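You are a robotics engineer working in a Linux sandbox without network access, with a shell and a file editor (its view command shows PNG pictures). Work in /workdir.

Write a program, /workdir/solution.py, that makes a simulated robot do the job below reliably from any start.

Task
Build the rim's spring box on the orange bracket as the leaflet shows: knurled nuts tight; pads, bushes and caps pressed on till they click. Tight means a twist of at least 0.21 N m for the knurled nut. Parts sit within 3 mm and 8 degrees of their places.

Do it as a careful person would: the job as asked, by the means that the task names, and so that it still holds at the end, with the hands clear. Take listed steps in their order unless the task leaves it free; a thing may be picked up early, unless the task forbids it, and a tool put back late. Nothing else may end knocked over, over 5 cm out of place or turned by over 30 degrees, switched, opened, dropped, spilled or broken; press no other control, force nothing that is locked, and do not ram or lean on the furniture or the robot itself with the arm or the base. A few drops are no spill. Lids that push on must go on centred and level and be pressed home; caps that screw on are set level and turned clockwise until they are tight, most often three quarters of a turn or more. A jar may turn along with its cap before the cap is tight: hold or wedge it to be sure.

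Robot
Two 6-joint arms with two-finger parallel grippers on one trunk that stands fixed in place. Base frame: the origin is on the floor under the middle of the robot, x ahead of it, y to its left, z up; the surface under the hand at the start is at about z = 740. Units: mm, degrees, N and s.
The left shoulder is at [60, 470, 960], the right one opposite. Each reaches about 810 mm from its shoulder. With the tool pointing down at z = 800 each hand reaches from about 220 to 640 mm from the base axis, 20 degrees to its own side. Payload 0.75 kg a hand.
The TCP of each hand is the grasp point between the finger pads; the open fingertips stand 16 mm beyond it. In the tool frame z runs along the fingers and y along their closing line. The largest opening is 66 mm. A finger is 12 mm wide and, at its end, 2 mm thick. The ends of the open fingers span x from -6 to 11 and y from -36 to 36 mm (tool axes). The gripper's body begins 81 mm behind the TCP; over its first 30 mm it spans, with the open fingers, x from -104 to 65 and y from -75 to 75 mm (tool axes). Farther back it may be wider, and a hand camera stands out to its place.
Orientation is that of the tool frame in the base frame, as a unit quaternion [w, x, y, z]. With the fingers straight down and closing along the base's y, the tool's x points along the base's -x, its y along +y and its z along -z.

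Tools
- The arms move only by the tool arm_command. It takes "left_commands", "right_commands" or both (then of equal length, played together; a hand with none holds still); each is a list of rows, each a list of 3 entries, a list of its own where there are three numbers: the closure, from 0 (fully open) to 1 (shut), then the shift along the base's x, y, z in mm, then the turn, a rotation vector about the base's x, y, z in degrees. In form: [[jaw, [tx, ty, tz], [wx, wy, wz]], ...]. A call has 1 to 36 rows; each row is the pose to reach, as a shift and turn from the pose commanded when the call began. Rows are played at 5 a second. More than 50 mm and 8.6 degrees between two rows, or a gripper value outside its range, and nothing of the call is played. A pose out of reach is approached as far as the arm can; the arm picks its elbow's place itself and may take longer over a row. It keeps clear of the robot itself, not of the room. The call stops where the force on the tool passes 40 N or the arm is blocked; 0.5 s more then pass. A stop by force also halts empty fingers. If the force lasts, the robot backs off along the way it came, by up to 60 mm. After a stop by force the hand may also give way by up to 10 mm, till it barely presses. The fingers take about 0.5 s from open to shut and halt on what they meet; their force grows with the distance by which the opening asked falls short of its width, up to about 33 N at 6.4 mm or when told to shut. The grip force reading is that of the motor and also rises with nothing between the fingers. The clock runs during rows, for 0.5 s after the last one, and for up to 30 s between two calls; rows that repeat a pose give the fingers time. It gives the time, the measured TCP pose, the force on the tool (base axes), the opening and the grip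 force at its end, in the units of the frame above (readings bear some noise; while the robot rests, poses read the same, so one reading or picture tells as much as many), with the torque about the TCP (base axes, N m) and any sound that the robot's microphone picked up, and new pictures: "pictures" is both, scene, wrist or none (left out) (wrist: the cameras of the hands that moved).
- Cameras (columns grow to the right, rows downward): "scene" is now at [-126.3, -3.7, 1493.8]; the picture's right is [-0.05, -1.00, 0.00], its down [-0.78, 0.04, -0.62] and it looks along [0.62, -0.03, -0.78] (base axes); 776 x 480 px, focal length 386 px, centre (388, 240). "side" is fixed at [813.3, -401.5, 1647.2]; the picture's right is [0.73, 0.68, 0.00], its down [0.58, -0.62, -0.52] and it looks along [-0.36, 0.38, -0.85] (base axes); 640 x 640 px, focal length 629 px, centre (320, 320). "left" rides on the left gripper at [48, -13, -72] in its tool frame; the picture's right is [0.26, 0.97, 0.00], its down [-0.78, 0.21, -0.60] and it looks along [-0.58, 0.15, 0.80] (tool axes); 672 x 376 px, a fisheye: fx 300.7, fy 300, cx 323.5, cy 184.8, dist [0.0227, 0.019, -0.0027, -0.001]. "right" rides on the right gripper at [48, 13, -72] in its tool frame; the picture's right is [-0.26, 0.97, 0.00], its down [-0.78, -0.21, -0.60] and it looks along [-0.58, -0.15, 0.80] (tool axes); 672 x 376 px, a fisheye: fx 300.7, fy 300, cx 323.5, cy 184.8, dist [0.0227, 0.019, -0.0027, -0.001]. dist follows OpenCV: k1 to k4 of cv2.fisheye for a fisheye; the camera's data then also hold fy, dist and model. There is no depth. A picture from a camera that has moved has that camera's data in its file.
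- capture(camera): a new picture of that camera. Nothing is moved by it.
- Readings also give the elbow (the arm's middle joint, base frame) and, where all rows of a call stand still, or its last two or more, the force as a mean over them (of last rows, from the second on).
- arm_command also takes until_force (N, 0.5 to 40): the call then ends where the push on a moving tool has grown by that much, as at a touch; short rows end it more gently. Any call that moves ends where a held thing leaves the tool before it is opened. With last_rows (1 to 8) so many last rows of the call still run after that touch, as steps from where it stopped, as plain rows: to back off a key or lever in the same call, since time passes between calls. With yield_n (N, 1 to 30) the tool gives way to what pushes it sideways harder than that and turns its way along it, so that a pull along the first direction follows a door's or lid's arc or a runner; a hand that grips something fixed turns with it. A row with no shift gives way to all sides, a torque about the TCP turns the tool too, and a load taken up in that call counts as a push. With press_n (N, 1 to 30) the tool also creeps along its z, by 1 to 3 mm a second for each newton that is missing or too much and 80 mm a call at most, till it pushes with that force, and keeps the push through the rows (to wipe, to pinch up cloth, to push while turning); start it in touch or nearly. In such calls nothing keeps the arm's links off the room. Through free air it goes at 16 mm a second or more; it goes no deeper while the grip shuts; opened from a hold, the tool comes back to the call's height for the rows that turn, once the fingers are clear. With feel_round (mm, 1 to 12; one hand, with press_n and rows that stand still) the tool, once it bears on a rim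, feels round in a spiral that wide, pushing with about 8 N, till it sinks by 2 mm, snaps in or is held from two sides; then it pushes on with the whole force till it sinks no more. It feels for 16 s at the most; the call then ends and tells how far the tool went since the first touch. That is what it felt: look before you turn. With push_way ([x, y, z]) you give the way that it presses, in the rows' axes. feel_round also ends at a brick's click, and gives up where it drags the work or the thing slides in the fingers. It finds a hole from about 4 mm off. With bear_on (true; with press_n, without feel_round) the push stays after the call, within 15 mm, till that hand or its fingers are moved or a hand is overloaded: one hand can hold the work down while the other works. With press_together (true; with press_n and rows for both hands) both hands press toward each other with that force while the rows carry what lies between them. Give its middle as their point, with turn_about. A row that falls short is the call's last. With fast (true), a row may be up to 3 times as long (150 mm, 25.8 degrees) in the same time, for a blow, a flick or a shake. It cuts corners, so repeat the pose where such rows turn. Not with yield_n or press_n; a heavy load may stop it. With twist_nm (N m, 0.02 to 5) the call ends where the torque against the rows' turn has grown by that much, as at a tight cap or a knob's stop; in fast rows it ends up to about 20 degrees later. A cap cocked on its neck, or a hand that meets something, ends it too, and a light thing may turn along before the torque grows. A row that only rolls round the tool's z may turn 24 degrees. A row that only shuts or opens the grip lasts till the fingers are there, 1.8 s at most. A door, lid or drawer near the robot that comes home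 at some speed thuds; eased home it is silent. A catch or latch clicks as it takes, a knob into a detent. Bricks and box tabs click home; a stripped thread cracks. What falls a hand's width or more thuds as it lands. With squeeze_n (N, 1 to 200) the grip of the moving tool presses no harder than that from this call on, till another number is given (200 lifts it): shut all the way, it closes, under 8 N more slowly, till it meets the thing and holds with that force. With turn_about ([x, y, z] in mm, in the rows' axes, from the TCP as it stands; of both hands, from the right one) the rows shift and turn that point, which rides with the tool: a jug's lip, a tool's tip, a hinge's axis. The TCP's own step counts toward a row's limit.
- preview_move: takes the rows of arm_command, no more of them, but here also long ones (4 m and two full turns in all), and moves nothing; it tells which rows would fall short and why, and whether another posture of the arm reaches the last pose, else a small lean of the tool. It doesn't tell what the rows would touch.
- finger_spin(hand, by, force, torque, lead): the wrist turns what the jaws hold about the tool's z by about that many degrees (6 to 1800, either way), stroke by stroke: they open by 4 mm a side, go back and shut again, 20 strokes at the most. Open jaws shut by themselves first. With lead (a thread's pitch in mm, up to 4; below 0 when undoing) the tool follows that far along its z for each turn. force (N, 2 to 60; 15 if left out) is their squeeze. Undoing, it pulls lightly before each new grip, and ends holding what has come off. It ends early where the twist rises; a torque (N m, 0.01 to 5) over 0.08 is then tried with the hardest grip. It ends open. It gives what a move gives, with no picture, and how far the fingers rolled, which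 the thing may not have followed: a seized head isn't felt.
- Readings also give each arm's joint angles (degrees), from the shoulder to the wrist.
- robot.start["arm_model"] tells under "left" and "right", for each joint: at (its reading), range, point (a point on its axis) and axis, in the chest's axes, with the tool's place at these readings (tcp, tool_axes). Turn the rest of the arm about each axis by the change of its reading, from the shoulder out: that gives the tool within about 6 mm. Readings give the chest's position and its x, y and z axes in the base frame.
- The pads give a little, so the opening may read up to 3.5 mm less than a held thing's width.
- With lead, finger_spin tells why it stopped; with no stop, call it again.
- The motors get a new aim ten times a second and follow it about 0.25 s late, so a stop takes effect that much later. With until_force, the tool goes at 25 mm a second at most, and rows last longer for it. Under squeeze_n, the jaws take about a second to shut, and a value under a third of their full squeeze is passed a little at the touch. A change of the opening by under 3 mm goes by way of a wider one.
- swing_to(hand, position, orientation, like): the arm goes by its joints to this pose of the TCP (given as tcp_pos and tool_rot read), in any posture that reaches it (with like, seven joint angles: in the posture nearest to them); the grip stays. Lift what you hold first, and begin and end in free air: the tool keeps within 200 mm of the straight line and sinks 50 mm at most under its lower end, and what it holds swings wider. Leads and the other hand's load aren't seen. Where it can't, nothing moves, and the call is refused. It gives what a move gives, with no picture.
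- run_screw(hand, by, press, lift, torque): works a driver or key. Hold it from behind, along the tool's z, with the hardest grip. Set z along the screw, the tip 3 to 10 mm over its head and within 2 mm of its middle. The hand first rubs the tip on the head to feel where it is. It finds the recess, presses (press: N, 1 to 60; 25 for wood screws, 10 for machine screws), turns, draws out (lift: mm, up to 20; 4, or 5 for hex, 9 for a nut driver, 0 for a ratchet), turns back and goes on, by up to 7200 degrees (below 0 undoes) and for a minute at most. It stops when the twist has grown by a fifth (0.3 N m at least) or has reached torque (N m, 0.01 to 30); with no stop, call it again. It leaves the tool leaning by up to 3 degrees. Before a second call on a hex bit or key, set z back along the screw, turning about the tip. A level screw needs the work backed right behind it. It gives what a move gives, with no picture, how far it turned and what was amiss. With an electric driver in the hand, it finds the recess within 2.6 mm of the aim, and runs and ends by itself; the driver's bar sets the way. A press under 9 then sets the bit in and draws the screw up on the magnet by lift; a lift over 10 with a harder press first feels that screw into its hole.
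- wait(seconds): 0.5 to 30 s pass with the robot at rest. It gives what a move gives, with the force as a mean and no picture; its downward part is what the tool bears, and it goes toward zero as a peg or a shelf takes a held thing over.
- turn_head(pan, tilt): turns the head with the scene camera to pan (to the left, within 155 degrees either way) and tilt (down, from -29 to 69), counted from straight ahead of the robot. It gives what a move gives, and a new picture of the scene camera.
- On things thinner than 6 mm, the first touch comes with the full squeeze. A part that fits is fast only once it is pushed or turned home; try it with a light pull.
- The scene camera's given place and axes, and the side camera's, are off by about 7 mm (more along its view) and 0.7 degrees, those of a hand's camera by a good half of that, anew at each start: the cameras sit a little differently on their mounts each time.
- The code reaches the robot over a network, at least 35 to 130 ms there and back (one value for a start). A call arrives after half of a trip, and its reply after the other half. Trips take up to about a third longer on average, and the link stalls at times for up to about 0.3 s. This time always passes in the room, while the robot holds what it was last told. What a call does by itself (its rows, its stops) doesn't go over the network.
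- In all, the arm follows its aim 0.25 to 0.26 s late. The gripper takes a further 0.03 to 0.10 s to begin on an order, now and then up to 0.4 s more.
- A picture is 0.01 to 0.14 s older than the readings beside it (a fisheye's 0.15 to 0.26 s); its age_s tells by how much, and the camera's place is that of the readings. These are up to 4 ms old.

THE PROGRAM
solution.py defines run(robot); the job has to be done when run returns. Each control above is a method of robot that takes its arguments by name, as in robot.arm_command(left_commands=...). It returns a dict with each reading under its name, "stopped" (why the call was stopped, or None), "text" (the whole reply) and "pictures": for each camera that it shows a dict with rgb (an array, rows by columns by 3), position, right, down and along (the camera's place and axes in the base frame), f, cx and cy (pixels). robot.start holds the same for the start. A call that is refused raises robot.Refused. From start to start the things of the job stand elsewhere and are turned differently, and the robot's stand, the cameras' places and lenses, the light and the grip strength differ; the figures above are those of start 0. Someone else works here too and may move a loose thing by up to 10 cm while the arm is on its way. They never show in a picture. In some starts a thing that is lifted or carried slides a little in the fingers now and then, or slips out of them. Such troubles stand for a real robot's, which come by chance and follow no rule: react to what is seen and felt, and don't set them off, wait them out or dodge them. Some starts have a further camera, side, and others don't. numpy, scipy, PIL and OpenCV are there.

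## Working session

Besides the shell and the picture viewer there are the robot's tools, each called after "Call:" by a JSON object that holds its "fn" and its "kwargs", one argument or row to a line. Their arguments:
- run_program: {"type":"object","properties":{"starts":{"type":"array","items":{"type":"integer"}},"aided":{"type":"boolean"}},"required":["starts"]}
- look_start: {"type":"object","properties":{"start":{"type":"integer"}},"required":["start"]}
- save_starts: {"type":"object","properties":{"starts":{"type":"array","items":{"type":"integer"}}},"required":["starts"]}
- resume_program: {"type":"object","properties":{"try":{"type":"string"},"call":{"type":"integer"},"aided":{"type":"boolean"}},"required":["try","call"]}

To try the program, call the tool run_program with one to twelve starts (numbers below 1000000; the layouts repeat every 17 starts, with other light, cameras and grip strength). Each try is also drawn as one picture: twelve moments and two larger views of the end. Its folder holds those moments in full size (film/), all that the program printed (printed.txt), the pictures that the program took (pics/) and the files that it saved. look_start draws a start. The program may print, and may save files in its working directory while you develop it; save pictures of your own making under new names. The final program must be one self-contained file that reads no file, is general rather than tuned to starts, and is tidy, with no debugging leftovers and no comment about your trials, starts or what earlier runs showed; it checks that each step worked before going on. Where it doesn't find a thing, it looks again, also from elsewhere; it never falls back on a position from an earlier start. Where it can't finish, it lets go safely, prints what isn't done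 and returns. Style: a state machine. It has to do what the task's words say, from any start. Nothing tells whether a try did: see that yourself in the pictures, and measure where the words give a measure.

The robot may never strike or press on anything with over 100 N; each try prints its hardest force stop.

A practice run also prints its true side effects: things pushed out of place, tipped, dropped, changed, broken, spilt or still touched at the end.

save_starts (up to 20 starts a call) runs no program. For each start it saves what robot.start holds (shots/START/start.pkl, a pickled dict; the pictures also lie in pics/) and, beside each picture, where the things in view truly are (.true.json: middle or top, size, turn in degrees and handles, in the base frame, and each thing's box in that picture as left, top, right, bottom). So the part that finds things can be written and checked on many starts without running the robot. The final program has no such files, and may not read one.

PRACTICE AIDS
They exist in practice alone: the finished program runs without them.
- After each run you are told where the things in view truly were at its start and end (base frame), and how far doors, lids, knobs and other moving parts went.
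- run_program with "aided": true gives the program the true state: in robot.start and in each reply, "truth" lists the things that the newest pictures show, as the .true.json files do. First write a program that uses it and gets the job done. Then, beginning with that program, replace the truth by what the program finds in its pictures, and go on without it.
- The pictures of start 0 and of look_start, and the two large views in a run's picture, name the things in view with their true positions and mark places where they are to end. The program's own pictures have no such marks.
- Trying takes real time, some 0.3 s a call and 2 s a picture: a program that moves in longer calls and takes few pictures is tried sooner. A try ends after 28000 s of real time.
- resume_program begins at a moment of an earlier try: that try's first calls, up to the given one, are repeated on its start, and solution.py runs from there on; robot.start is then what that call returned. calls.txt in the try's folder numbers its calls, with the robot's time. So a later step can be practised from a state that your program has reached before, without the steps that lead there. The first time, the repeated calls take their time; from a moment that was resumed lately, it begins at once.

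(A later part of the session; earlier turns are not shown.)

```bash
cd /workdir; wc -l src/*.py dev/*.py; cat dev/driver2.py; cat dev/hooks.py
```

```text
  233 src/a_geometry.py
  202 src/b_vision.py
  160 src/c_kit.py
  292 src/d_arm.py
  140 src/e_world.py
   93 src/f_plans.py
  242 src/g_job.py
   66 dev/base.py
   51 dev/bundle.py
   57 dev/driver1.py
   40 dev/driver2.py
   14 dev/fing0.py
   17 dev/fing1.py
   32 dev/fing2.py
   44 dev/geo1.py
   40 dev/geo2.py
   24 dev/hooks.py
   32 dev/kin.py
   18 dev/lays.py
   17 dev/refit.py
   30 dev/rough.py
   20 dev/show.py
   19 dev/t_corr.py
   15 dev/t_hold.py
   13 dev/t_rack.py
   11 dev/t_survey.py
   15 dev/t_tow.py
   13 dev/tab.py
   24 dev/viz.py
 1974 total
import sys; sys.path.insert(0,'/workdir/src')
from g_job import *
import traceback
RESUME=('017_start0',7,7)
STOP=8
def run(robot):
    try: go(robot)
    except Exception: log(traceback.format_exc())
def bring(j,spot):
    w=j.world
    for k in range(3):
        p=w.places['bracket']
        if length(p[:2,3]-spot[:2])<12 and abs(heading(p))<5: break
        j.drag(spot); j.survey()
    for h in j.hands.values(): h.bearings.pop('bracket',None)
def first(j,name): return [p for p in j.world.parts if p.name==name and p.site!='bracket'][0]
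def put(j,side,name,xy,z,rise,snap=False,end=-2):
    h=j.hands[side]; part=first(j,name); seat=frame((*xy,z)); clicks=j.link.clicks
    j.pick(h,part,part.kind.holds,seat,rise)
    if name=='rocker':
        h.move(shifted(h.pose,45*UP),pace=8); log('gap',h.gap)
        j.weigh_up(h,h.photograph(),4); j.weigh_up(h,h.photograph(),1)
    seat=j.carry_to(h,seat,rise)
    j.engage(h,seat,rise)
    if j.link.clicks==clicks: log('short',j.slide(h,seat,end))
    if snap: log('clicked',j.press_home(h,seat,rise,clicks))
    j.view(h,4,2); log('at',untwist(j.off_seat(h,seat)))
    j.let_go(h,seat); j.inspect(h,part)
def start(j):
    for h in j.hands.values(): h.park()
    for h in j.hands.values(): h.calibrate()
    j.survey()
STEPS=[start,lambda j:bring(j,LEFT_SPOT),
  lambda j:put(j,'left','bush',CORNER_HOLES[0],0,4,True),lambda j:put(j,'left','bush',CORNER_HOLES[1],0,4,True),
  lambda j:put(j,'left','pad',PEGS[0],4,8,True),lambda j:put(j,'left','pad',PEGS[1],4,8,True),
  lambda j:bring(j,WORK_SPOT),lambda j:put(j,'left','rocker',(0,0),20,88)]
def go(robot):
    j=restore(robot,*RESUME[:2]) if RESUME else Job(robot)
    for k in range(RESUME[2] if RESUME else 0,min(STOP,len(STEPS))):
        log('==== STEP',k); STEPS[k](j); ckpt(j,k+1)
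"""dev-only logging"""
import pickle, numpy as np, time
np.set_printoptions(precision=1,suppress=True,linewidth=220)
N=[0]; LINK=[None]
def log(*a):
    t=LINK[0].latest['time'] if LINK[0] else 0
    with open('log.txt','a') as f: print(f'[{t:6.1f} #{LINK[0].calls if LINK[0] else 0}]',*a,file=f)
def keep(tag,picture,items,**more):
    N[0]+=1
    name=f'v{N[0]:03d}_{tag.replace(" ","_")}'
    pickle.dump(dict(data=picture.data,gains=picture.gains,items=items,**more),open(name+'.pkl','wb'))
    return name
def ckpt(job,tag):
    l=job.link; r,l.robot=l.robot,None; full=l.latest; l.latest={k:v for k,v in full.items() if k!='pictures'}
    pickle.dump(job,open(f'ck_{tag}.pkl','wb')); l.robot,l.latest=r,full
    log('CKPT',tag,'call',l.calls)
def restore(robot,run,tag):
    import glob
    job=pickle.load(open(glob.glob(f'/workdir/runs/{run}*/ck_{tag}.pkl')[0],'rb')); job.link.robot=robot; LINK[0]=job.link
    import c_kit
    for p in job.world.parts: p.kind=c_kit.KINDS[p.name]
    return job
def said(r):
    return ' | '.join(l for l in r['text'].split('\n') if not l.startswith(('left_','right_','chest','head ','time','left joints','right joints')))
```

```bash
cd /workdir; cat src/a_geometry.py src/b_vision.py
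```

```text
import re

import cv2
import numpy as np
from scipy.linalg import block_diag
from scipy.spatial import ConvexHull
from scipy.spatial.transform import Rotation
import sys; sys.path.insert(0, '/workdir/dev')  #dev
from hooks import log, keep, LINK, ckpt, restore, said  #dev

# ----------------------------------------------------------------------------
# Frames (4 x 4 matrices, mm and degrees)
# ----------------------------------------------------------------------------

UP = np.array([0.0, 0.0, 1.0])


def rot(x=0.0, y=0.0, z=0.0):
    """Rotation matrix of a rotation vector."""
    return Rotation.from_rotvec([x, y, z], degrees=True).as_matrix()


def rotvec(R):
    return Rotation.from_matrix(R).as_rotvec(degrees=True)


def frame(p=(0, 0, 0), R=None):
    T = np.eye(4)
    T[:3, 3] = p
    if R is not None:
        T[:3, :3] = R
    return T


def inv(T):
    return frame(-T[:3, :3].T @ T[:3, 3], T[:3, :3].T)


def carry(T, points):
    """Points given in frame T, expressed in its parent."""
    return np.asarray(points, float) @ T[:3, :3].T + T[:3, 3]


def shifted(T, d):
    """T moved along its parent's axes."""
    return frame(T[:3, 3] + d, T[:3, :3])


def twist(v):
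    """Frame of a shift v[:3] and a turn v[3:]."""
    return frame(v[:3], rot(*v[3:]))


def untwist(T):
    return np.r_[T[:3, 3], rotvec(T[:3, :3])]


def offset_of(goal, T):
    """The shift and turn, in the parent's axes, that take T to goal."""
    return np.r_[goal[:3, 3] - T[:3, 3], rotvec(goal[:3, :3] @ T[:3, :3].T)]


def between(a, b, share):
    step = offset_of(b, a) * share
    return frame(a[:3, 3] + step[:3], rot(*step[3:]) @ a[:3, :3])


def heading(T):
    return np.degrees(np.arctan2(T[1, 0], T[0, 0]))


def wrap(angle):
    return (angle + 180.0) % 360.0 - 180.0


def unit(v):
    v = np.asarray(v, float)
    return v / np.maximum(np.linalg.norm(v, axis=-1, keepdims=True), 1e-9)


def length(v):
    return float(np.linalg.norm(v))


# ----------------------------------------------------------------------------
# Solids. outline() gives rows of: point, tangent, outward direction, is-silhouette
# ----------------------------------------------------------------------------

def outline_rows(points, tangent, outward, silhouette):
    n = len(points)
    return np.c_[points, np.broadcast_to(tangent, (n, 3)), np.broadcast_to(outward, (n, 3)),
                 np.broadcast_to(silhouette, n)]


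def spaced(size, step):
    """Fractions that divide a length evenly, its ends left out."""
    n = max(1, int(size / step))
    return (np.arange(n) + 0.5) / n


class Hull:
    """Convex solid round some points."""

    def __init__(self, paint, points):
        self.paint = paint
        self.pose = np.eye(4)
        points = np.asarray(points, float)
        hull = ConvexHull(points)
        self.planes = np.unique(hull.equations.round(6), axis=0)
        self.edges = []
        for i, others in enumerate(hull.neighbors):
            for j in others[others > i]:
                n1, n2 = hull.equations[i, :3], hull.equations[j, :3]
                if n1 @ n2 < 0.999:
                    a, b = points[np.intersect1d(hull.simplices[i], hull.simplices[j])]
                    self.edges.append((a, b, n1, n2))

    def entry(self, eye, rays):
        slope = rays @ self.planes[:, :3].T
        slope[np.abs(slope) < 1e-9] = 1e-9
        t = -(self.planes[:, :3] @ eye + self.planes[:, 3]) / slope
        near = np.where(slope < 0, t, -np.inf).max(1)
        far = np.where(slope > 0, t, np.inf).min(1)
        return np.where((near < far) & (near > 0), near, np.inf)

    def distance(self, points):
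        return (points @ self.planes[:, :3].T + self.planes[:, 3]).max(-1)

    def outline(self, eye, step):
        rows = [np.zeros((0, 10))]
        for a, b, n1, n2 in self.edges:
            front1, front2 = n1 @ (eye - a) > 0, n2 @ (eye - a) > 0
            if front1 or front2:
                points = a + np.outer(spaced(length(b - a), step), b - a)
                rows.append(outline_rows(points, unit(b - a), unit(n1 + n2), front1 != front2))
        return np.vstack(rows)


class Round:
    """Cylinder along the z of its pose, from z0 to z1; one can look into its top within mouth."""

    def __init__(self, paint, radius, z0, z1, pose=None, mouth=0.0, bevel=0.0):
        self.paint, self.radius, self.z0, self.z1 = paint, radius, z0, z1
        self.mouth, self.bevel = mouth, bevel
        self.pose = np.eye(4) if pose is None else pose

    def entry(self, eye, rays):
        a = np.maximum((rays[:, :2] ** 2).sum(1), 1e-12)
        b = rays[:, :2] @ eye[:2]
        square = b * b - a * (eye[:2] @ eye[:2] - self.radius ** 2)
        root = np.sqrt(np.maximum(square, 0))
        slope = np.where(np.abs(rays[:, 2]) < 1e-9, 1e-9, rays[:, 2])
        t0, t1 = (self.z0 - eye[2]) / slope, (self.z1 - eye[2]) / slope
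        near = np.maximum((-b - root) / a, np.minimum(t0, t1))
        far = np.minimum((-b + root) / a, np.maximum(t0, t1))
        beside_mouth = np.linalg.norm(eye[:2] + near[:, None] * rays[:, :2], axis=1) >= self.mouth
        return np.where((square > 0) & (near < far) & (near > 0) & beside_mouth, near, np.inf)

    def distance(self, points):
        return np.maximum(np.linalg.norm(points[..., :2], axis=-1) - self.radius,
                          np.maximum(self.z0 - points[..., 2], points[..., 2] - self.z1))

    def rim(self, step):
        angle = 2 * np.pi * spaced(max(2 * np.pi * self.radius, 16 * step), step)
        return np.c_[np.cos(angle), np.sin(angle), 0 * angle]

    def outline(self, eye, step):
        radial = self.rim(step)
        side_seen = radial @ eye > self.radius
        rows = []
        for z, way in ((self.z0, -1), (self.z1, 1)):
            face_seen = way * (eye[2] - z) > 0
            corner = unit(radial + way * UP)
            grazing = unit(abs(eye[2] - z) * radial + np.outer(np.abs(radial @ eye - self.radius), way * UP))
            normal = np.where((side_seen != face_seen)[:, None], grazing, corner)
            points = radial * self.radius + z * UP + self.bevel * (normal - np.sqrt(2) * corner)
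            ring = outline_rows(points, np.cross(UP, radial), corner, side_seen != face_seen)
            rows.append(ring[side_seen | face_seen])
        distance = length(eye[:2])
        if distance > self.radius:
            heights = self.z0 + (self.z1 - self.z0) * spaced(self.z1 - self.z0, step)
            for way in (-1, 1):
                angle = np.arctan2(eye[1], eye[0]) + way * np.arccos(self.radius / distance)
                out = np.array([np.cos(angle), np.sin(angle), 0])
                rows.append(outline_rows(out * self.radius + np.outer(heights, UP), UP, out, True))
        return np.vstack(rows)


class Hole(Round):
    """Mouth of a hole in a face that looks along the z of its pose."""

    def __init__(self, paint, radius, z, pose=None):
        super().__init__(paint, radius, z, z, pose)

    def entry(self, eye, rays):
        return np.full(len(rays), np.inf)

    def distance(self, points):
        return np.full(points.shape[:-1], np.inf)

    def outline(self, eye, step):
        radial = self.rim(step)
        rows = outline_rows(radial * self.radius + self.z0 * UP, np.cross(UP, radial), -radial,
                            radial @ eye > self.radius)
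        return rows if eye[2] > self.z0 else rows[:0]


def box(paint, xs, ys, zs):
    return Hull(paint, [(x, y, z) for x in xs for y in ys for z in zs])


def placed(solids, T):
    """Copies of solids, moved by T."""
    copies = []
    for solid in solids:
        twin = object.__new__(type(solid))
        twin.__dict__.update(solid.__dict__, pose=T @ solid.pose)
        copies.append(twin)
    return copies


def first_hit(solids, eye, rays):
    """Distance to the first solid along each ray, and that solid's index."""
    depth = []
    for solid in solids:
        back = inv(solid.pose)
        depth.append(solid.entry(carry(back, eye), rays @ back[:3, :3].T))
    return np.min(depth, 0), np.argmin(depth, 0)


def clearance(solids, points):
    """Least distance from the solids to each set of points (the last but one axis)."""
    return np.min([s.distance(carry(inv(s.pose), points)).min(-1) for s in solids], 0)
from a_geometry import *  #dev

# ----------------------------------------------------------------------------
# Pictures
# ----------------------------------------------------------------------------

def ramp(value, low, high):
    return np.clip((value - low) / (high - low), 0, 1)


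def grey_gains(rgb):
    """Channel gains that make the picture's prevailing grey neutral."""
    pixels = rgb[::3, ::3].reshape(-1, 3).astype(float)
    pixels = pixels[(pixels.mean(1) > 70) & (pixels.max(1) < 245)]
    tint = pixels / pixels.mean(1, keepdims=True)
    middle = np.median(tint, 0)
    for width in (0.15, 0.08):
        middle = np.median(tint[np.abs(tint - middle).max(1) < width], 0)
    return 1 / middle


class Picture:
    """A picture with its lens and the camera's pose as the robot tells it."""

    def __init__(self, data, gains):
        self.data = data
        self.gains = gains  #dev
        self.rgb = cv2.GaussianBlur(data['rgb'].astype(np.float32), (0, 0), 0.7) * np.float32(gains)
        self.height, self.width = self.rgb.shape[:2]
        axes = Rotation.from_matrix(np.c_[data['right'], data['down'], data['along']])
        self.told = frame(data['position'], axes.as_matrix())
        self.fisheye = data.get('model') == 'fisheye'
        self.focal = np.array([data['f'], data.get('fy', data['f'])])
        self.centre = np.array([data['cx'], data['cy']]) - 0.5
        self.maps = {}

    def project(self, points):
        """Pixels of points in the camera's frame."""
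        points = np.asarray(points, float)
        if not self.fisheye:
            return points[..., :2] / np.maximum(points[..., 2:], 1e-3) * self.focal + self.centre
        aside = np.maximum(np.linalg.norm(points[..., :2], axis=-1, keepdims=True), 1e-9)
        angle = np.minimum(np.arctan2(aside, points[..., 2:]), 1.5)
        bent = angle * np.polyval(np.r_[self.data['dist'][::-1], 1], angle ** 2)
        return points[..., :2] * (bent / aside) * self.focal + self.centre

    def shows(self, pixels, margin=3):
        inside = ((pixels > margin) & (pixels < np.array([self.width, self.height]) - 1 - margin)).all(-1)
        if self.fisheye:
            inside &= np.linalg.norm(pixels - self.centre, axis=-1) < 1.08 * self.focal[0]
        return inside

    def likeness(self, paint):
        """How much each pixel looks like a paint, from 0 to 1."""
        if paint not in self.maps:
            r, g, b = np.moveaxis(self.rgb, -1, 0)
            total = r + g + b + 20
            self.maps[paint] = np.float32(PAINTS[paint]((r - g) / total, (g - b) / total, total / 3))
        return self.maps[paint]


# Each paint as a function of warmth (red over green), yellowness (green over blue) and brightness.
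PAINTS = {
    'orange': lambda w, y, v: ramp(w, 0.13, 0.25) * ramp(y, 0.0, 0.05),
    'red': lambda w, y, v: ramp(w, 0.18, 0.32) * ramp(y, 0.09, 0.04),
    'blue': lambda w, y, v: ramp(y, -0.06, -0.17),
    'wood': lambda w, y, v: ramp(y, 0.04, 0.10) * ramp(w, 0.22, 0.16) * ramp(w, 0.0, 0.04),
    'brass': lambda w, y, v: ramp(y - w, 0.07, 0.14),
    'steel': lambda w, y, v: ramp(w + y, 0.14, 0.03) * ramp(v, 40, 70) * ramp(y, -0.14, -0.07),
    'white': lambda w, y, v: ramp(np.abs(w) + np.abs(y), 0.14, 0.05) * (0.7 * ramp(v, 35, 65) + 0.3 * ramp(v, 90, 170)),
    'black': lambda w, y, v: ramp(v, 90, 60) * ramp(np.abs(w) + np.abs(y), 0.22, 0.12),
    'finger': lambda w, y, v: ramp(v, 100, 55),
}
# These take on the colours round them, so their edges count whatever the colour.
SHINY = ('steel', 'brass', 'white')


def sample(image, pixels):
    pixels = np.float32(pixels)
    return cv2.remap(image, pixels[..., 0], pixels[..., 1], cv2.INTER_LINEAR,
                     borderMode=cv2.BORDER_REPLICATE)


# ----------------------------------------------------------------------------
# Fitting a model's edges to a picture
# ----------------------------------------------------------------------------

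class Edges:
    """The edge points of a model that a camera should see, with what hides them taken out."""

    def __init__(self, picture, solids, pose, hiders=(), step=2.0):
        eye = inv(pose)[:3, 3]
        rows, paints = [], []
        for solid in solids:
            part = solid.outline(carry(inv(solid.pose), eye), step)
            R = solid.pose[:3, :3]
            rows.append(np.c_[carry(solid.pose, part[:, :3]), part[:, 3:6] @ R.T, part[:, 6:9] @ R.T, part[:, 9]])
            paints += [solid.paint] * len(part)
        rows, paints = np.vstack(rows), np.array(paints)
        everything = list(solids) + placed(hiders, inv(pose))
        sight = rows[:, :3] - eye
        distance = np.linalg.norm(sight, axis=1)
        across = unit(np.cross(rows[:, 3:6], sight))
        across *= np.sign((across * rows[:, 6:9]).sum(1) + 1e-9)[:, None]
        shown = first_hit(everything, eye, unit(sight))[0] > distance - 1.4
        shown &= picture.shows(picture.project(carry(pose, rows[:, :3])))
        depth, index = first_hit(everything, eye, unit(unit(sight) + 0.008 * across))
        behind = np.where(np.isfinite(depth), np.array([s.paint for s in everything])[index], '')
        shown &= (behind != 'finger') | ~np.isin(paints, ('black', 'finger'))
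        self.points, self.tangents, self.across = rows[shown, :3], rows[shown, 3:6], across[shown]
        self.paints = paints[shown]
        self.bold = (behind != paints)[shown] & (rows[shown, 9] > 0)

    def in_picture(self, picture, pose):
        """Pixel of each point, and the outward normal there."""
        pixels = picture.project(carry(pose, self.points))
        along = unit(picture.project(carry(pose, self.points + 0.1 * self.tangents)) - pixels)
        normals = np.c_[-along[:, 1], along[:, 0]]
        outward = picture.project(carry(pose, self.points + 0.1 * self.across)) - pixels
        return pixels, normals * np.sign((normals * outward).sum(1) + 1e-12)[:, None]

    def paint_along(self, picture, pixels):
        values = np.zeros(pixels.shape[:-1], np.float32)
        for paint in set(self.paints):
            mine = self.paints == paint
            values[mine] = sample(picture.likeness(paint), pixels[mine])
        return values

    def match(self, picture, pose, reach):
        """Look across each point for the picture's edge: its pixel, the normal and a weight."""
        pixels, normals = self.in_picture(picture, pose)
        offsets = np.arange(-reach - 2, reach + 3)
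        line = pixels[:, None] + offsets[:, None] * normals[:, None]
        aside = np.c_[normals[:, 1], -normals[:, 0]][:, None]
        colour = sum(sample(picture.rgb, line + k * aside) for k in (-1, 0, 1)) / 3
        paint = self.paint_along(picture, line)
        slope = np.linalg.norm(colour[:, 2:] - colour[:, :-2], axis=2)
        before, here, after = slope[:, :-2], slope[:, 1:-1], slope[:, 2:]
        inner, outer = paint[:, :-4], paint[:, 4:]
        vague = np.isin(self.paints, SHINY)[:, None] * (0.15 if reach <= 6 else 0.05)
        fitting = np.where(self.bold[:, None], np.maximum(inner - outer, 0) + 0.12 * inner + vague,
                           (0.4 * np.minimum(inner, outer) + vague) * (reach <= 4))
        score = fitting * here / (here + 25) * ((here >= before) & (here > after) & (here > 5))
        score *= picture.shows(line[:, 2:-2], 1)
        best = np.argmax(score * np.exp(-0.5 * (offsets[2:-2] / reach) ** 2), 1)
        pick = np.arange(len(best)), best
        bend = np.minimum(before[pick] - 2 * here[pick] + after[pick], -1e-3)
        found = offsets[2:-2][best] + np.clip(0.5 * (before[pick] - after[pick]) / bend, -0.5, 0.5)
        return pixels + found[:, None] * normals, normals, score[pick]


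class Fit:
    """Pose of a model in the camera's frame, refined from a guess on the picture's edges.

    slack is the guess's uncertainty along and about the model's own axes. share tells how
    much of the outline was found again, and spread how uncertain the result still is.
    """

    def __init__(self, picture, solids, guess, slack, hiders=(), reaches=(12, 7, 4, 3), step=2.0, start=None):
        self.pose, self.share, self.count = guess if start is None else start, 0.0, 0
        slack = np.maximum(np.asarray(slack, float), 1e-3)
        self.spread = slack
        state = untwist(inv(guess) @ self.pose)
        for reach in reaches:
            edges = Edges(picture, solids, self.pose, hiders, step)
            if edges.bold.sum() < 8:
                self.share = 0.0
                return
            targets, normals, weights = edges.match(picture, self.pose, reach)

            def misses(v):
                return ((picture.project(carry(guess @ twist(v), edges.points)) - targets) * normals).sum(1)

            for width in (reach, reach / 2, reach / 3, reach / 4):
                miss = misses(state)
                slopes = np.transpose([(misses(state + 0.01 * e) - miss) / 0.01 for e in np.eye(6)])
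                trust = 0.5 * weights / (1 + (miss / max(width, 0.7)) ** 2) ** 2
                normal = slopes.T @ (trust[:, None] * slopes) + np.diag(slack ** -2)
                state -= np.linalg.solve(normal, slopes.T @ (trust * miss) + state / slack ** 2)
            self.pose = guess @ twist(state)
        agreed = (np.abs(misses(state)) < 1.5) & (weights > 0.04)
        self.count = int((agreed & edges.bold).sum())
        self.share = self.count / edges.bold.sum()
        self.spread = np.sqrt(np.diag(np.linalg.inv(normal)))


def best_guess(picture, solids, guess, moves, hiders=(), step=4.0, gap=3.0):
    """Of some moves of a model (in its own frame), the one whose outline best parts paint from ground."""
    edges = Edges(picture, solids, guess, hiders, step)
    if edges.bold.sum() < 8:
        return guess, 0.0
    _, normals = edges.in_picture(picture, guess)
    poses = guess @ np.asarray(moves)
    points = np.einsum('mij,nj->nmi', poses[:, :3, :3], edges.points) + poses[:, :3, 3]
    pixels = picture.project(points)
    contrast = sum(edges.paint_along(picture, pixels - k * gap * normals[:, None])
                   - edges.paint_along(picture, pixels + k * gap * normals[:, None]) for k in (1, 2)) / 2
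    step = np.linalg.norm(sample(picture.rgb, pixels - gap * normals[:, None])
                          - sample(picture.rgb, pixels + gap * normals[:, None]), axis=-1)
    contrast += 0.6 * np.isin(edges.paints, SHINY)[:, None] * step / (step + 25)
    scores = (contrast * picture.shows(pixels))[edges.bold].mean(0)
    return poses[np.argmax(scores)], float(scores.max())
```

```bash
cd /workdir; cat src/c_kit.py src/d_arm.py
```

```text
from b_vision import *  #dev

# ----------------------------------------------------------------------------
# The robot's shape
# ----------------------------------------------------------------------------

TABLE_Z = 740.0
SHOULDERS = {'left': np.array([60.0, 470.0, 960.0]), 'right': np.array([60.0, -470.0, 960.0])}
HAND_LENGTH = 199.7
FULL_OPENING = 66.0
TIP = np.array([4.3, 0.0, 16.0])
TIP_ON_AXIS = np.array([0.0, 0.0, 16.0])
ROOM = [box('table', (170, 1200), (-900, 900), (TABLE_Z - 50, TABLE_Z)),
        box('table', (-200, 192), (-700, 700), (TABLE_Z, TABLE_Z + 84))]


def finger_corners(gap):
    """Corners of each finger's wedge and of its root, in the tool's frame."""
    wedge = ([(x, out, 16) for x in (-0.7, 9.3) for out in (0, 1.7)]
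             + [(x, out, -32) for x in (-18, 18.8) for out in (0, 18)])
    root = [(x, out, z) for x in (-20, 20) for out, z in ((0, -32), (26, -32), (38, -44), (38, -70), (0, -70))]
    return [np.array([(x, side * (gap / 2 + 0.1 + 0.1 * (16 - z) + out), z) for x, out, z in piece])
            for piece in (wedge, root) for side in (1, -1)]


def fingers(gap):
    """The two wedges, then the two roots."""
    return [Hull('finger', corners) for corners in finger_corners(gap)]


def gripper_points(side, gap):
    """Points all over the gripper, to check what it would touch."""
    def lattice(*spans):
        axes = [np.linspace(a, b, 2 + int((b - a) / 9)) for a, b in spans]
        return np.stack(np.meshgrid(*axes), -1).reshape(-1, 3)

    lens = -14 if side == 'left' else 14
    points = [lattice((-30, 30), (-75, 75), (-81, -81)), lattice((-104, -30), (-23, 23), (-81, -81)),
              lattice((38, 66), (lens - 13, lens + 13), (-80, -67))]
    for corners in finger_corners(gap):
        first, second = np.triu_indices(len(corners), 1)
        points += [corners] + [corners[first] * t + corners[second] * (1 - t) for t in (0.25, 0.5, 0.75)]
    return np.vstack(points)


def pointing(roll, lean=0.0):
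    """Tool axes: fingers down, leaning the way that the camera looks, then turned about the vertical."""
    return rot(z=roll) @ rot(y=180 - lean)


def tool_at(place, R, point=TIP):
    """The tool's pose that has one of its points, by default the middle of the fingertips, at a place."""
    return frame(np.asarray(place, float) - R @ point, R)


def stretch(side, T):
    """Distance from the shoulder to the wrist."""
    return length(T[:3, 3] - HAND_LENGTH * T[:3, 2] - SHOULDERS[side])


def outward(side, point):
    """Heading from the shoulder to a point."""
    away = np.asarray(point)[:2] - SHOULDERS[side][:2]
    return np.degrees(np.arctan2(away[1], away[0]))


# ----------------------------------------------------------------------------
# The kit's shapes. Each thing's frame has x away from the robot, y to the left and z up,
# with its origin under its middle; the rocker shares the bracket's x and y.
# ----------------------------------------------------------------------------

STUD_TOP = 108.0
STUDS = [(22.0, 28.0), (22.0, -28.0)]
PEGS = [(58.0, 30.0), (58.0, -30.0)]
CORNER_HOLES = [(45.0, 74.0), (45.0, -74.0)]
HINGE = np.array([-50.0, 0.0, 31.6])
ROCKER_SEAT = 20.0
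TO_LEFT, TO_RIGHT = rot(x=-90), rot(x=90)


def bracket_solids():
    solids = [box('orange', (-78, 78), (-92, 92), (0, 4)), box('orange', (-53.2, -47.2), (-50, 50), (4, 20))]
    for side, way in ((1, TO_LEFT), (-1, TO_RIGHT)):
        solids += [box('orange', (-70, -30.2), (50 * side, 54 * side), (4, 47.2)),
                   Hole('orange', 5.7, 54, frame(HINGE, way)), Hole('orange', 5.7, -50, frame(HINGE, way))]
    solids += [Hole('orange', 7.1, 4, frame((x, y, 0))) for x, y in CORNER_HOLES]
    solids += [Round('steel', 4.8, 6, STUD_TOP - 0.8, frame((x, y, 0))) for x, y in STUDS]
    return solids + [Round('steel', 3.4, 4, 11.6, frame((x, y, 0))) for x, y in PEGS]


def rocker_solids():
    axis = HINGE - ROCKER_SEAT * UP
    return ([box('orange', (-59.5, 70), (-48, 48), (0, 4)), box('orange', (-16.7, -12.7), (-30, 30), (4, 28)),
             Round('orange', 9, -48, 48, frame(axis, TO_LEFT))]
            + [Hole('orange', 6, 48, frame(axis, way)) for way in (TO_LEFT, TO_RIGHT)]
            + [Hole('orange', 5.8, 4, frame((x, y, 0))) for x, y in STUDS])


SITE_SHAPES = {
    'bracket': bracket_solids(),
    'rocker': [],
    'right tray': [box('wood', (-76.7, 76.7), (-104, 104), (0, 12)), box('wood', (-5, 4), (2, 99), (12, 20))],
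    'left tray': [box('wood', (-51.7, 51.7), (-104, 104), (0, 12))],
    'rack': [box('wood', (-20, 20), (-86, 146), (0, 12)), box('wood', (-12, 12), (113, 127), (12, 24.5))]
            + [box('wood', (-13, 13), (y - 4, y + 4), (12, 27)) for y in (-29.5, 40.3)],
}


class Kind:
    """A sort of part: its shape, its places on a tray, and the ways to hold it.

    Round parts lie along their own z. A hold is the tool's pose in the part's frame, and comes
    with a cost; width is what the fingers close on.
    """

    def __init__(self, solids, width, holds, tray, slots, is_round=True):
        self.solids, self.width, self.holds = solids, width, holds
        self.tray, self.slots = tray, slots
        self.turns = range(-180, 180, 6) if is_round else (0,)


def from_above(height, point=TIP):
    """Holds of a standing part, with the fingertips so high over its lower end."""
    return [(tool_at((0, 0, height), pointing(0, lean), point), 0.1 * lean) for lean in range(0, 41, 5)]


def upright(x, ys, z=12.0):
    return [frame((x, y, z)) for y in ys]


FIN_HOLDS = [(tool_at((-14.7, 0, 14), rot(y=-cant) @ pointing(-90), TIP_ON_AXIS), 1.8 * cant)
             for cant in range(0, 31, 2)]
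PIN_SHANK_HOLDS = [(tool_at((6, 0, 60), rot(y=90 - lean)), 0.1 * lean) for lean in (0, 10, 20)]
PIN_HEAD_HOLDS = [(tool_at((5, 0, 6), rot(y=90 - 25)), 0)]
CAP_END_HOLDS = [(tool_at((0, -1, 8.5), rot(x=90 + askew)), 0.6 * abs(askew)) for askew in (0, 6, -6, 12, -12, 18, -18, 24, -24)]
CAP_SIDE_HOLDS = [(tool_at((-4, 0, 11), rot(y=-90 - 20)), 0)]

KINDS = {
    'bush': Kind([Round('white', 6.8, 0, 4), Round('white', 12, 4, 14, bevel=1.0), Hole('white', 4.8, 14)],
                 24, from_above(8), 'left tray', upright(-26, (-75, -25))),
    'pad': Kind([Round('black', 11, 0, 16, bevel=2.5)],
                22, from_above(8), 'left tray', upright(-26, (25, 75))),
    'rocker': Kind(rocker_solids(), 4, FIN_HOLDS, 'rocker', [frame()], is_round=False),
    'pin': Kind([Round('steel', 9, 0, 10.5, bevel=0.8), Round('steel', 5, 10.5, 135.5, bevel=1.2)],
                10, PIN_SHANK_HOLDS, 'rack', [frame((0, -68, 30), TO_LEFT)]),
    'pin cap': Kind([Round('blue', 9, 0, 17, bevel=1.0), Hole('blue', 5.4, 0, frame(R=rot(x=180)))],
                    17.5, CAP_END_HOLDS, 'rack', [frame((0, 111.5, 30), TO_LEFT)]),
    'cup': Kind([Round('black', 16, 0, 9.7, mouth=14), Hole('black', 14.2, 9.7), Hole('black', 6, 2.5)],
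                32, from_above(3), 'left tray', upright(26, (-25, 25))),
    'spring': Kind([Round('black', 12.4, 0, 41.5)],
                   25, from_above(20), 'right tray', upright(53.3, (75, 25))),
    'keeper': Kind([Round('brass', 8, 0, 6), Round('brass', 14, 6, 13, bevel=0.8), Hole('brass', 5.3, 13)],
                   28, from_above(6), 'right tray', upright(53.3, (-25, -75))),
    'washer': Kind([Round('steel', 11.8, 0, 2), Hole('steel', 5.3, 2)],
                   24, from_above(-2), 'right tray', upright(-0.5, (75, 25), 20.0)),
    'nut': Kind([Round('steel', 14, 0, 12, bevel=0.8), Hole('steel', 5.2, 12)],
                28, from_above(2.5, TIP_ON_AXIS)[:1], 'right tray', upright(-0.5, (-25, -75))),
    'thread cap': Kind([Round('red', 8, 0, 15, bevel=2.0)],
                       16, from_above(5), 'right tray', upright(-52.3, (25, -25))),
}
from c_kit import *  #dev

# ----------------------------------------------------------------------------
# Arms
# ----------------------------------------------------------------------------

FULL_STRETCH = 596.0
CARRY_Z = 925.0
PARKING = {'left': (350.0, 350.0, 1000.0), 'right': (400.0, -350.0, 1000.0)}
# For each joint: by how many degrees its command must lead before it moves, by how many it
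# may go in a row, and how soft it is beside the others.
DEAD_BAND = np.array([0.08, 0.95, 0.5, 0.2, 0.25, 0.1])
STRIDE = np.array([5.0, 5.0, 7.0, 9.0, 9.0, 9.0])
SOFTNESS = np.array([1.0, 1.0, 1.0, 3.0, 3.0, 3.0])
SHOULDER = np.array([0.0, 1.0, 0.0, 0.0, 0.0, 0.0])
WRIST = np.array([0.0, 0.0, 0.0, 1.0, 1.0, 1.0])


class Trouble(Exception):
    """A step did not work out."""


class Link:
    """The robot, its latest readings and the number of clicks that it has heard."""

    def __init__(self, robot):
        self.robot = robot
        self.latest = robot.start
        self.clicks = 0
        LINK[0] = self; self.calls = 0  #dev

    def call(self, control, **arguments):
        self.calls += 1  #dev
        try:
            reply = getattr(self.robot, control)(**arguments)
        except self.robot.Refused as refusal:
            raise Trouble(f'{control} was refused: {refusal}') from None
        if 'time' in reply:
            self.latest = reply
        if said(reply).strip() and control != 'capture': log('SAID', said(reply))  #dev
        self.clicks += bool(re.search('snap|click', str(reply.get('heard'))))
        return reply


class Chain:
    """An arm's six joints, from the model that the robot gives."""

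    def __init__(self, model, chest):
        self.used = np.linalg.norm(model['axis'], axis=1) > 0.5
        self.zero = np.array(model['at'])[self.used]
        self.points = np.array(model['point'])[self.used] + chest
        self.axes = unit(model['axis'])[self.used]
        axes = Rotation.from_matrix(np.transpose(model['tool_axes']))
        self.tool = frame(np.add(model['tcp'], chest), axes.as_matrix())

    def forward(self, angles, point=(0, 0, 0)):
        """The tool's pose, and how one of its points shifts and turns for a degree of each joint."""
        turns = Rotation.from_rotvec(self.axes * (angles - self.zero)[:, None], degrees=True).as_matrix()
        T, pivots, axes = np.eye(4), [], []
        for pivot, axis, R in zip(self.points, self.axes, turns):
            pivots.append(carry(T, pivot))
            axes.append(T[:3, :3] @ axis)
            T = T @ frame(pivot - R @ pivot, R)
        T = T @ self.tool
        return T, np.c_[np.radians(np.cross(axes, carry(T, point) - pivots)), axes].T

    def pose(self, angles):
        return self.forward(angles)[0]

    def solve(self, goal, angles):
        """Joint angles, near those given, that put the tool at goal."""
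        for _ in range(30):
            T, slopes = self.forward(angles)
            step = np.linalg.solve(slopes.T @ slopes + 0.01 * np.eye(6), slopes.T @ offset_of(goal, T))
            angles = angles + step * min(1, 15 / max(np.abs(step).max(), 1e-9))
            if np.abs(step).max() < 0.003:
                break
        return np.r_[angles[:5], wrap(angles[5])]


def raised(T, height=CARRY_Z):
    return shifted(T, max(height - T[2, 3], 0) * UP)


class Arm:
    """One arm, steered joint by joint in the frame of its own readings.

    Each joint's command leads its goal by the joint's dead band, in the way that it is to go,
    and by its sag, which is learnt from the moves through free air.
    """

    def __init__(self, link, side):
        self.link, self.side = link, side
        self.chain = Chain(link.latest['arm_model'][side], link.latest['chest position'])
        self.command = self.angles
        self.sag = np.zeros(6)
        self.opening = FULL_OPENING

    def reading(self, name):
        return self.link.latest[f'{self.side}_{name}']

    @property
    def pose(self):
        w, x, y, z = self.reading('tool_rot')
        return frame(self.reading('tcp_pos'), Rotation.from_quat([x, y, z, w]).as_matrix())

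    @property
    def angles(self):
        return self.chain.solve(self.pose, np.array(self.reading('joint angles'))[self.chain.used])

    @property
    def gap(self):
        return self.reading('finger_gap')

    def within_reach(self, T):
        """T, drawn in toward the shoulder if the arm is too short for it."""
        wrist = T[:3, 3] - HAND_LENGTH * T[:3, 2] - SHOULDERS[self.side]
        excess = length(wrist[:2]) - np.sqrt(max(FULL_STRETCH ** 2 - wrist[2] ** 2, 0))
        return shifted(T, -max(excess, 0) * unit(wrist * [1, 1, 0]))

    def play(self, commands, **options):
        """Send a row for each set of joint commands, and more where they lie far apart."""
        jaw = float(np.clip(1 - self.opening / FULL_OPENING, 0, 1))
        rows, last = [], self.command
        for command in commands:
            step = offset_of(self.chain.pose(command), self.chain.pose(last))
            count = int(max(length(step[:3]) / 46, length(step[3:]) / 8.2, *np.abs(command - last) / STRIDE)) + 1
            rows += list(np.linspace(last, command, count + 1)[1:])
            last = command
        while rows:
            count = 36 if np.ptp([row[5] for row in rows]) < 120 else 20
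            batch, rows, start = rows[:count], rows[count:], self.chain.pose(self.command)
            steps = [offset_of(self.chain.pose(row), start).tolist() for row in batch]
            sent = {f'{self.side}_commands': [[jaw, step[:3], step[3:]] for step in steps]}
            stopped = self.link.call('arm_command', **sent, **options)['stopped']
            log('      play', len(batch), 'cmd', batch[-1], 'q', self.angles, 'sag', self.sag, round(stretch(self.side, self.pose)), self.reading('force'))  #dev
            self.command = self.angles if stopped else batch[-1]
            if stopped:
                raise Trouble(f'the {self.side} arm was stopped: {stopped}')

    def drive(self, path, learn):
        """Lead the joints through a list of angles; learn is the share of the miss put down to sag."""
        start = last = self.angles
        lead, commands, moved = self.command - start, [], np.zeros(6, bool)
        for angles in path:
            moving = np.abs(angles - last) > 0.004
            lead = np.where(moving, self.sag + DEAD_BAND * np.sign(angles - last), lead)
            commands.append(angles + lead)
            last, moved = angles, moved | moving
        taken_up = self.command + 0.85 * (commands[0] - path[0] + start - self.command)
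        self.play([taken_up, taken_up + 0.3 * (commands[0] - taken_up), *commands, commands[-1]])
        self.sag = self.sag + learn * moved * (last - self.angles)

    def move(self, *stops, pace=36.0, learn=1.0):
        """Go along straight lines through some poses, by at most pace mm a row."""
        last, path = self.pose, [self.angles]
        for stop in stops:
            step = offset_of(stop, last)
            count = int(max(length(step[:3]) / pace, length(step[3:]) / 7)) + 1
            for k in range(count):
                path.append(self.chain.solve(self.within_reach(between(last, stop, (k + 1) / count)), path[-1]))
            last = stop
        self.drive(path[1:], learn)

    def travel(self, goal):
        """Go up, over everything on the table, and come down on a pose."""
        first, last = self.within_reach(raised(self.pose)), self.within_reach(raised(goal))
        halfway = self.chain.pose((self.angles + self.chain.solve(last, self.angles)) / 2)
        self.move(first, frame((first[:3, 3] + last[:3, 3]) / 2, halfway[:3, :3]), last, goal)

    def park(self):
        spot = frame(PARKING[self.side], pointing(0))
        if length(self.pose[:3, 3] - spot[:3, 3]) > 25:
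            self.travel(spot)

    def trim(self, goal, point, way):
        """Correct the miss of a point of the tool across a way, with the wrist alone.

        The wrist swings back and comes again, since a small step would not break it loose.
        """
        angles = self.angles
        miss = np.r_[carry(goal, point) - carry(self.pose, point), offset_of(goal, self.pose)[3:]]
        weights = block_diag(np.eye(3) - np.outer(way, way), 0.4 * np.eye(3))
        slopes = self.chain.forward(angles, point)[1] * WRIST
        target = angles + np.linalg.lstsq(weights @ slopes, weights @ miss, rcond=None)[0]
        command = target + self.sag + DEAD_BAND * WRIST
        self.play([command - 1.2 * WRIST, command, command])
        self.sag = self.sag + 0.5 * WRIST * (target - self.angles)

    def settle(self, goal, within, short, point=TIP, way=UP):
        """Bring a point of the tool to its goal, within so many mm across a way and short along it."""
        for attempt in range(9):
            miss = carry(self.pose, point) - carry(goal, point)
            across, along = length(np.cross(miss, way)), abs(miss @ way)
            tilt = length(offset_of(goal, self.pose)[3:])
            log('    settle', miss, round(across, 1), round(miss @ way, 1), 'tilt', round(tilt, 1))  #dev
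            ease = 1 + 0.07 * attempt
            if across > 6 or along > short * ease or tilt > 2.2 * ease:
                self.move(*[shifted(goal, 12 * way)] * bool(miss @ way < 10), goal, pace=5, learn=0.7)
            elif across > within * ease:
                self.trim(goal, point, way)
            else:
                return

    def arc(self, point):
        """The way that a point of the tool rises when the shoulder alone moves."""
        slope = self.chain.forward(self.angles, point)[1][:3] @ SHOULDER
        return unit(slope) * np.sign(slope[2])

    def dip(self, depth, point):
        """Lower a point of the tool by the shoulder alone, the surest way to go a few mm."""
        angles = self.angles
        change = -depth * SHOULDER / (self.chain.forward(angles, point)[1][2] @ SHOULDER)
        rest = angles + self.sag + DEAD_BAND * np.sign(change)
        self.play([rest + change * share for share in (-0.2, 0.33, 0.67, 1, 1)])

    def push(self, way, amount, point=TIP):
        """Push harder along a way, by so many mm of the arm's give; gives the force that way."""
        slopes = way @ self.chain.forward(self.angles, point)[1][:3]
        change = amount * SOFTNESS * slopes / (SOFTNESS * slopes @ slopes)
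        self.play([self.command + change * share for share in (0.33, 0.67, 1, 1)])
        return -way @ self.reading('force')

    def relax(self):
        """Stay where the arm is, without pushing on anything."""
        self.play(list(np.linspace(self.command, self.angles + self.sag, 4)[1:]))

    def jaws(self, opening, rows=3, **options):
        self.opening = opening
        self.play([self.command] * rows, **options)


class Hand(Arm):
    """An arm with its camera, what it holds, and what it knows of where things are."""

    def __init__(self, link, side):
        super().__init__(link, side)
        data = link.latest['pictures'][side]
        self.gains = grey_gains(data['rgb'])
        self.told_mount = inv(Picture(data, self.gains).told) @ self.pose
        self.mount = self.told_mount
        self.skew = np.eye(3)
        self.offset = np.zeros(3)
        self.bearings = {}
        self.load = None

    def photograph(self):
        return Picture(self.link.call('capture', camera=self.side)['pictures'][self.side], self.gains)

    def fingers_in_view(self):
        return placed(fingers(self.gap), self.mount)

    def in_view(self):
        """The fingers and what they hold, in the camera's frame."""
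        held = placed(self.load.kind.solids, self.mount @ self.load.pose) if self.load else []
        return self.fingers_in_view() + held

    def calibrate(self):
        """Find how the camera really sits, from the outline of the open fingers."""
        picture = self.photograph()
        shape = fingers(FULL_OPENING)
        moves = [frame((x, y, z)) for x in range(-12, 13, 2) for y in range(-10, 11, 2) for z in range(-14, 15, 2)]
        guess, _ = best_guess(picture, shape[:2], self.told_mount, moves, placed(shape[2:], self.told_mount))
        fit = Fit(picture, shape[:2], guess, (5, 5, 5, 0.35, 0.35, 0.35), placed(shape[2:], guess),
                  reaches=(8, 6, 4, 3), step=1.0)
        self.mount = fit.pose
        log(self.side, 'mount', untwist(inv(self.told_mount) @ fit.pose), round(fit.share, 2), keep('cal', picture, [(shape, fit.pose)]))  #dev
        return fit.share > 0.75


class Bearing:
    """How one hand's readings relate to a site: where it stands, and how the tool is skewed there."""

    def __init__(self, place, skew):
        self.place, self.skew, self.known = place, skew, False

    def local(self, read):
        return inv(self.place) @ frame(read[:3, 3], self.skew @ read[:3, :3])

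    def read(self, local):
        T = self.place @ local
        return frame(T[:3, 3], self.skew.T @ T[:3, :3])

    def learn(self, read, local):
        """Take in that the tool is at local while it reads as read."""
        whole = local[:3, :3] @ read[:3, :3].T
        turn = heading(self.skew) - heading(whole)
        trusted = not self.known and abs(wrap(turn - heading(self.place))) < 6
        level = rot(z=heading(self.place) if trusted else turn)
        self.known = True
        self.skew = level @ whole
        self.place = frame(read[:3, 3] - level @ local[:3, 3], level)
```

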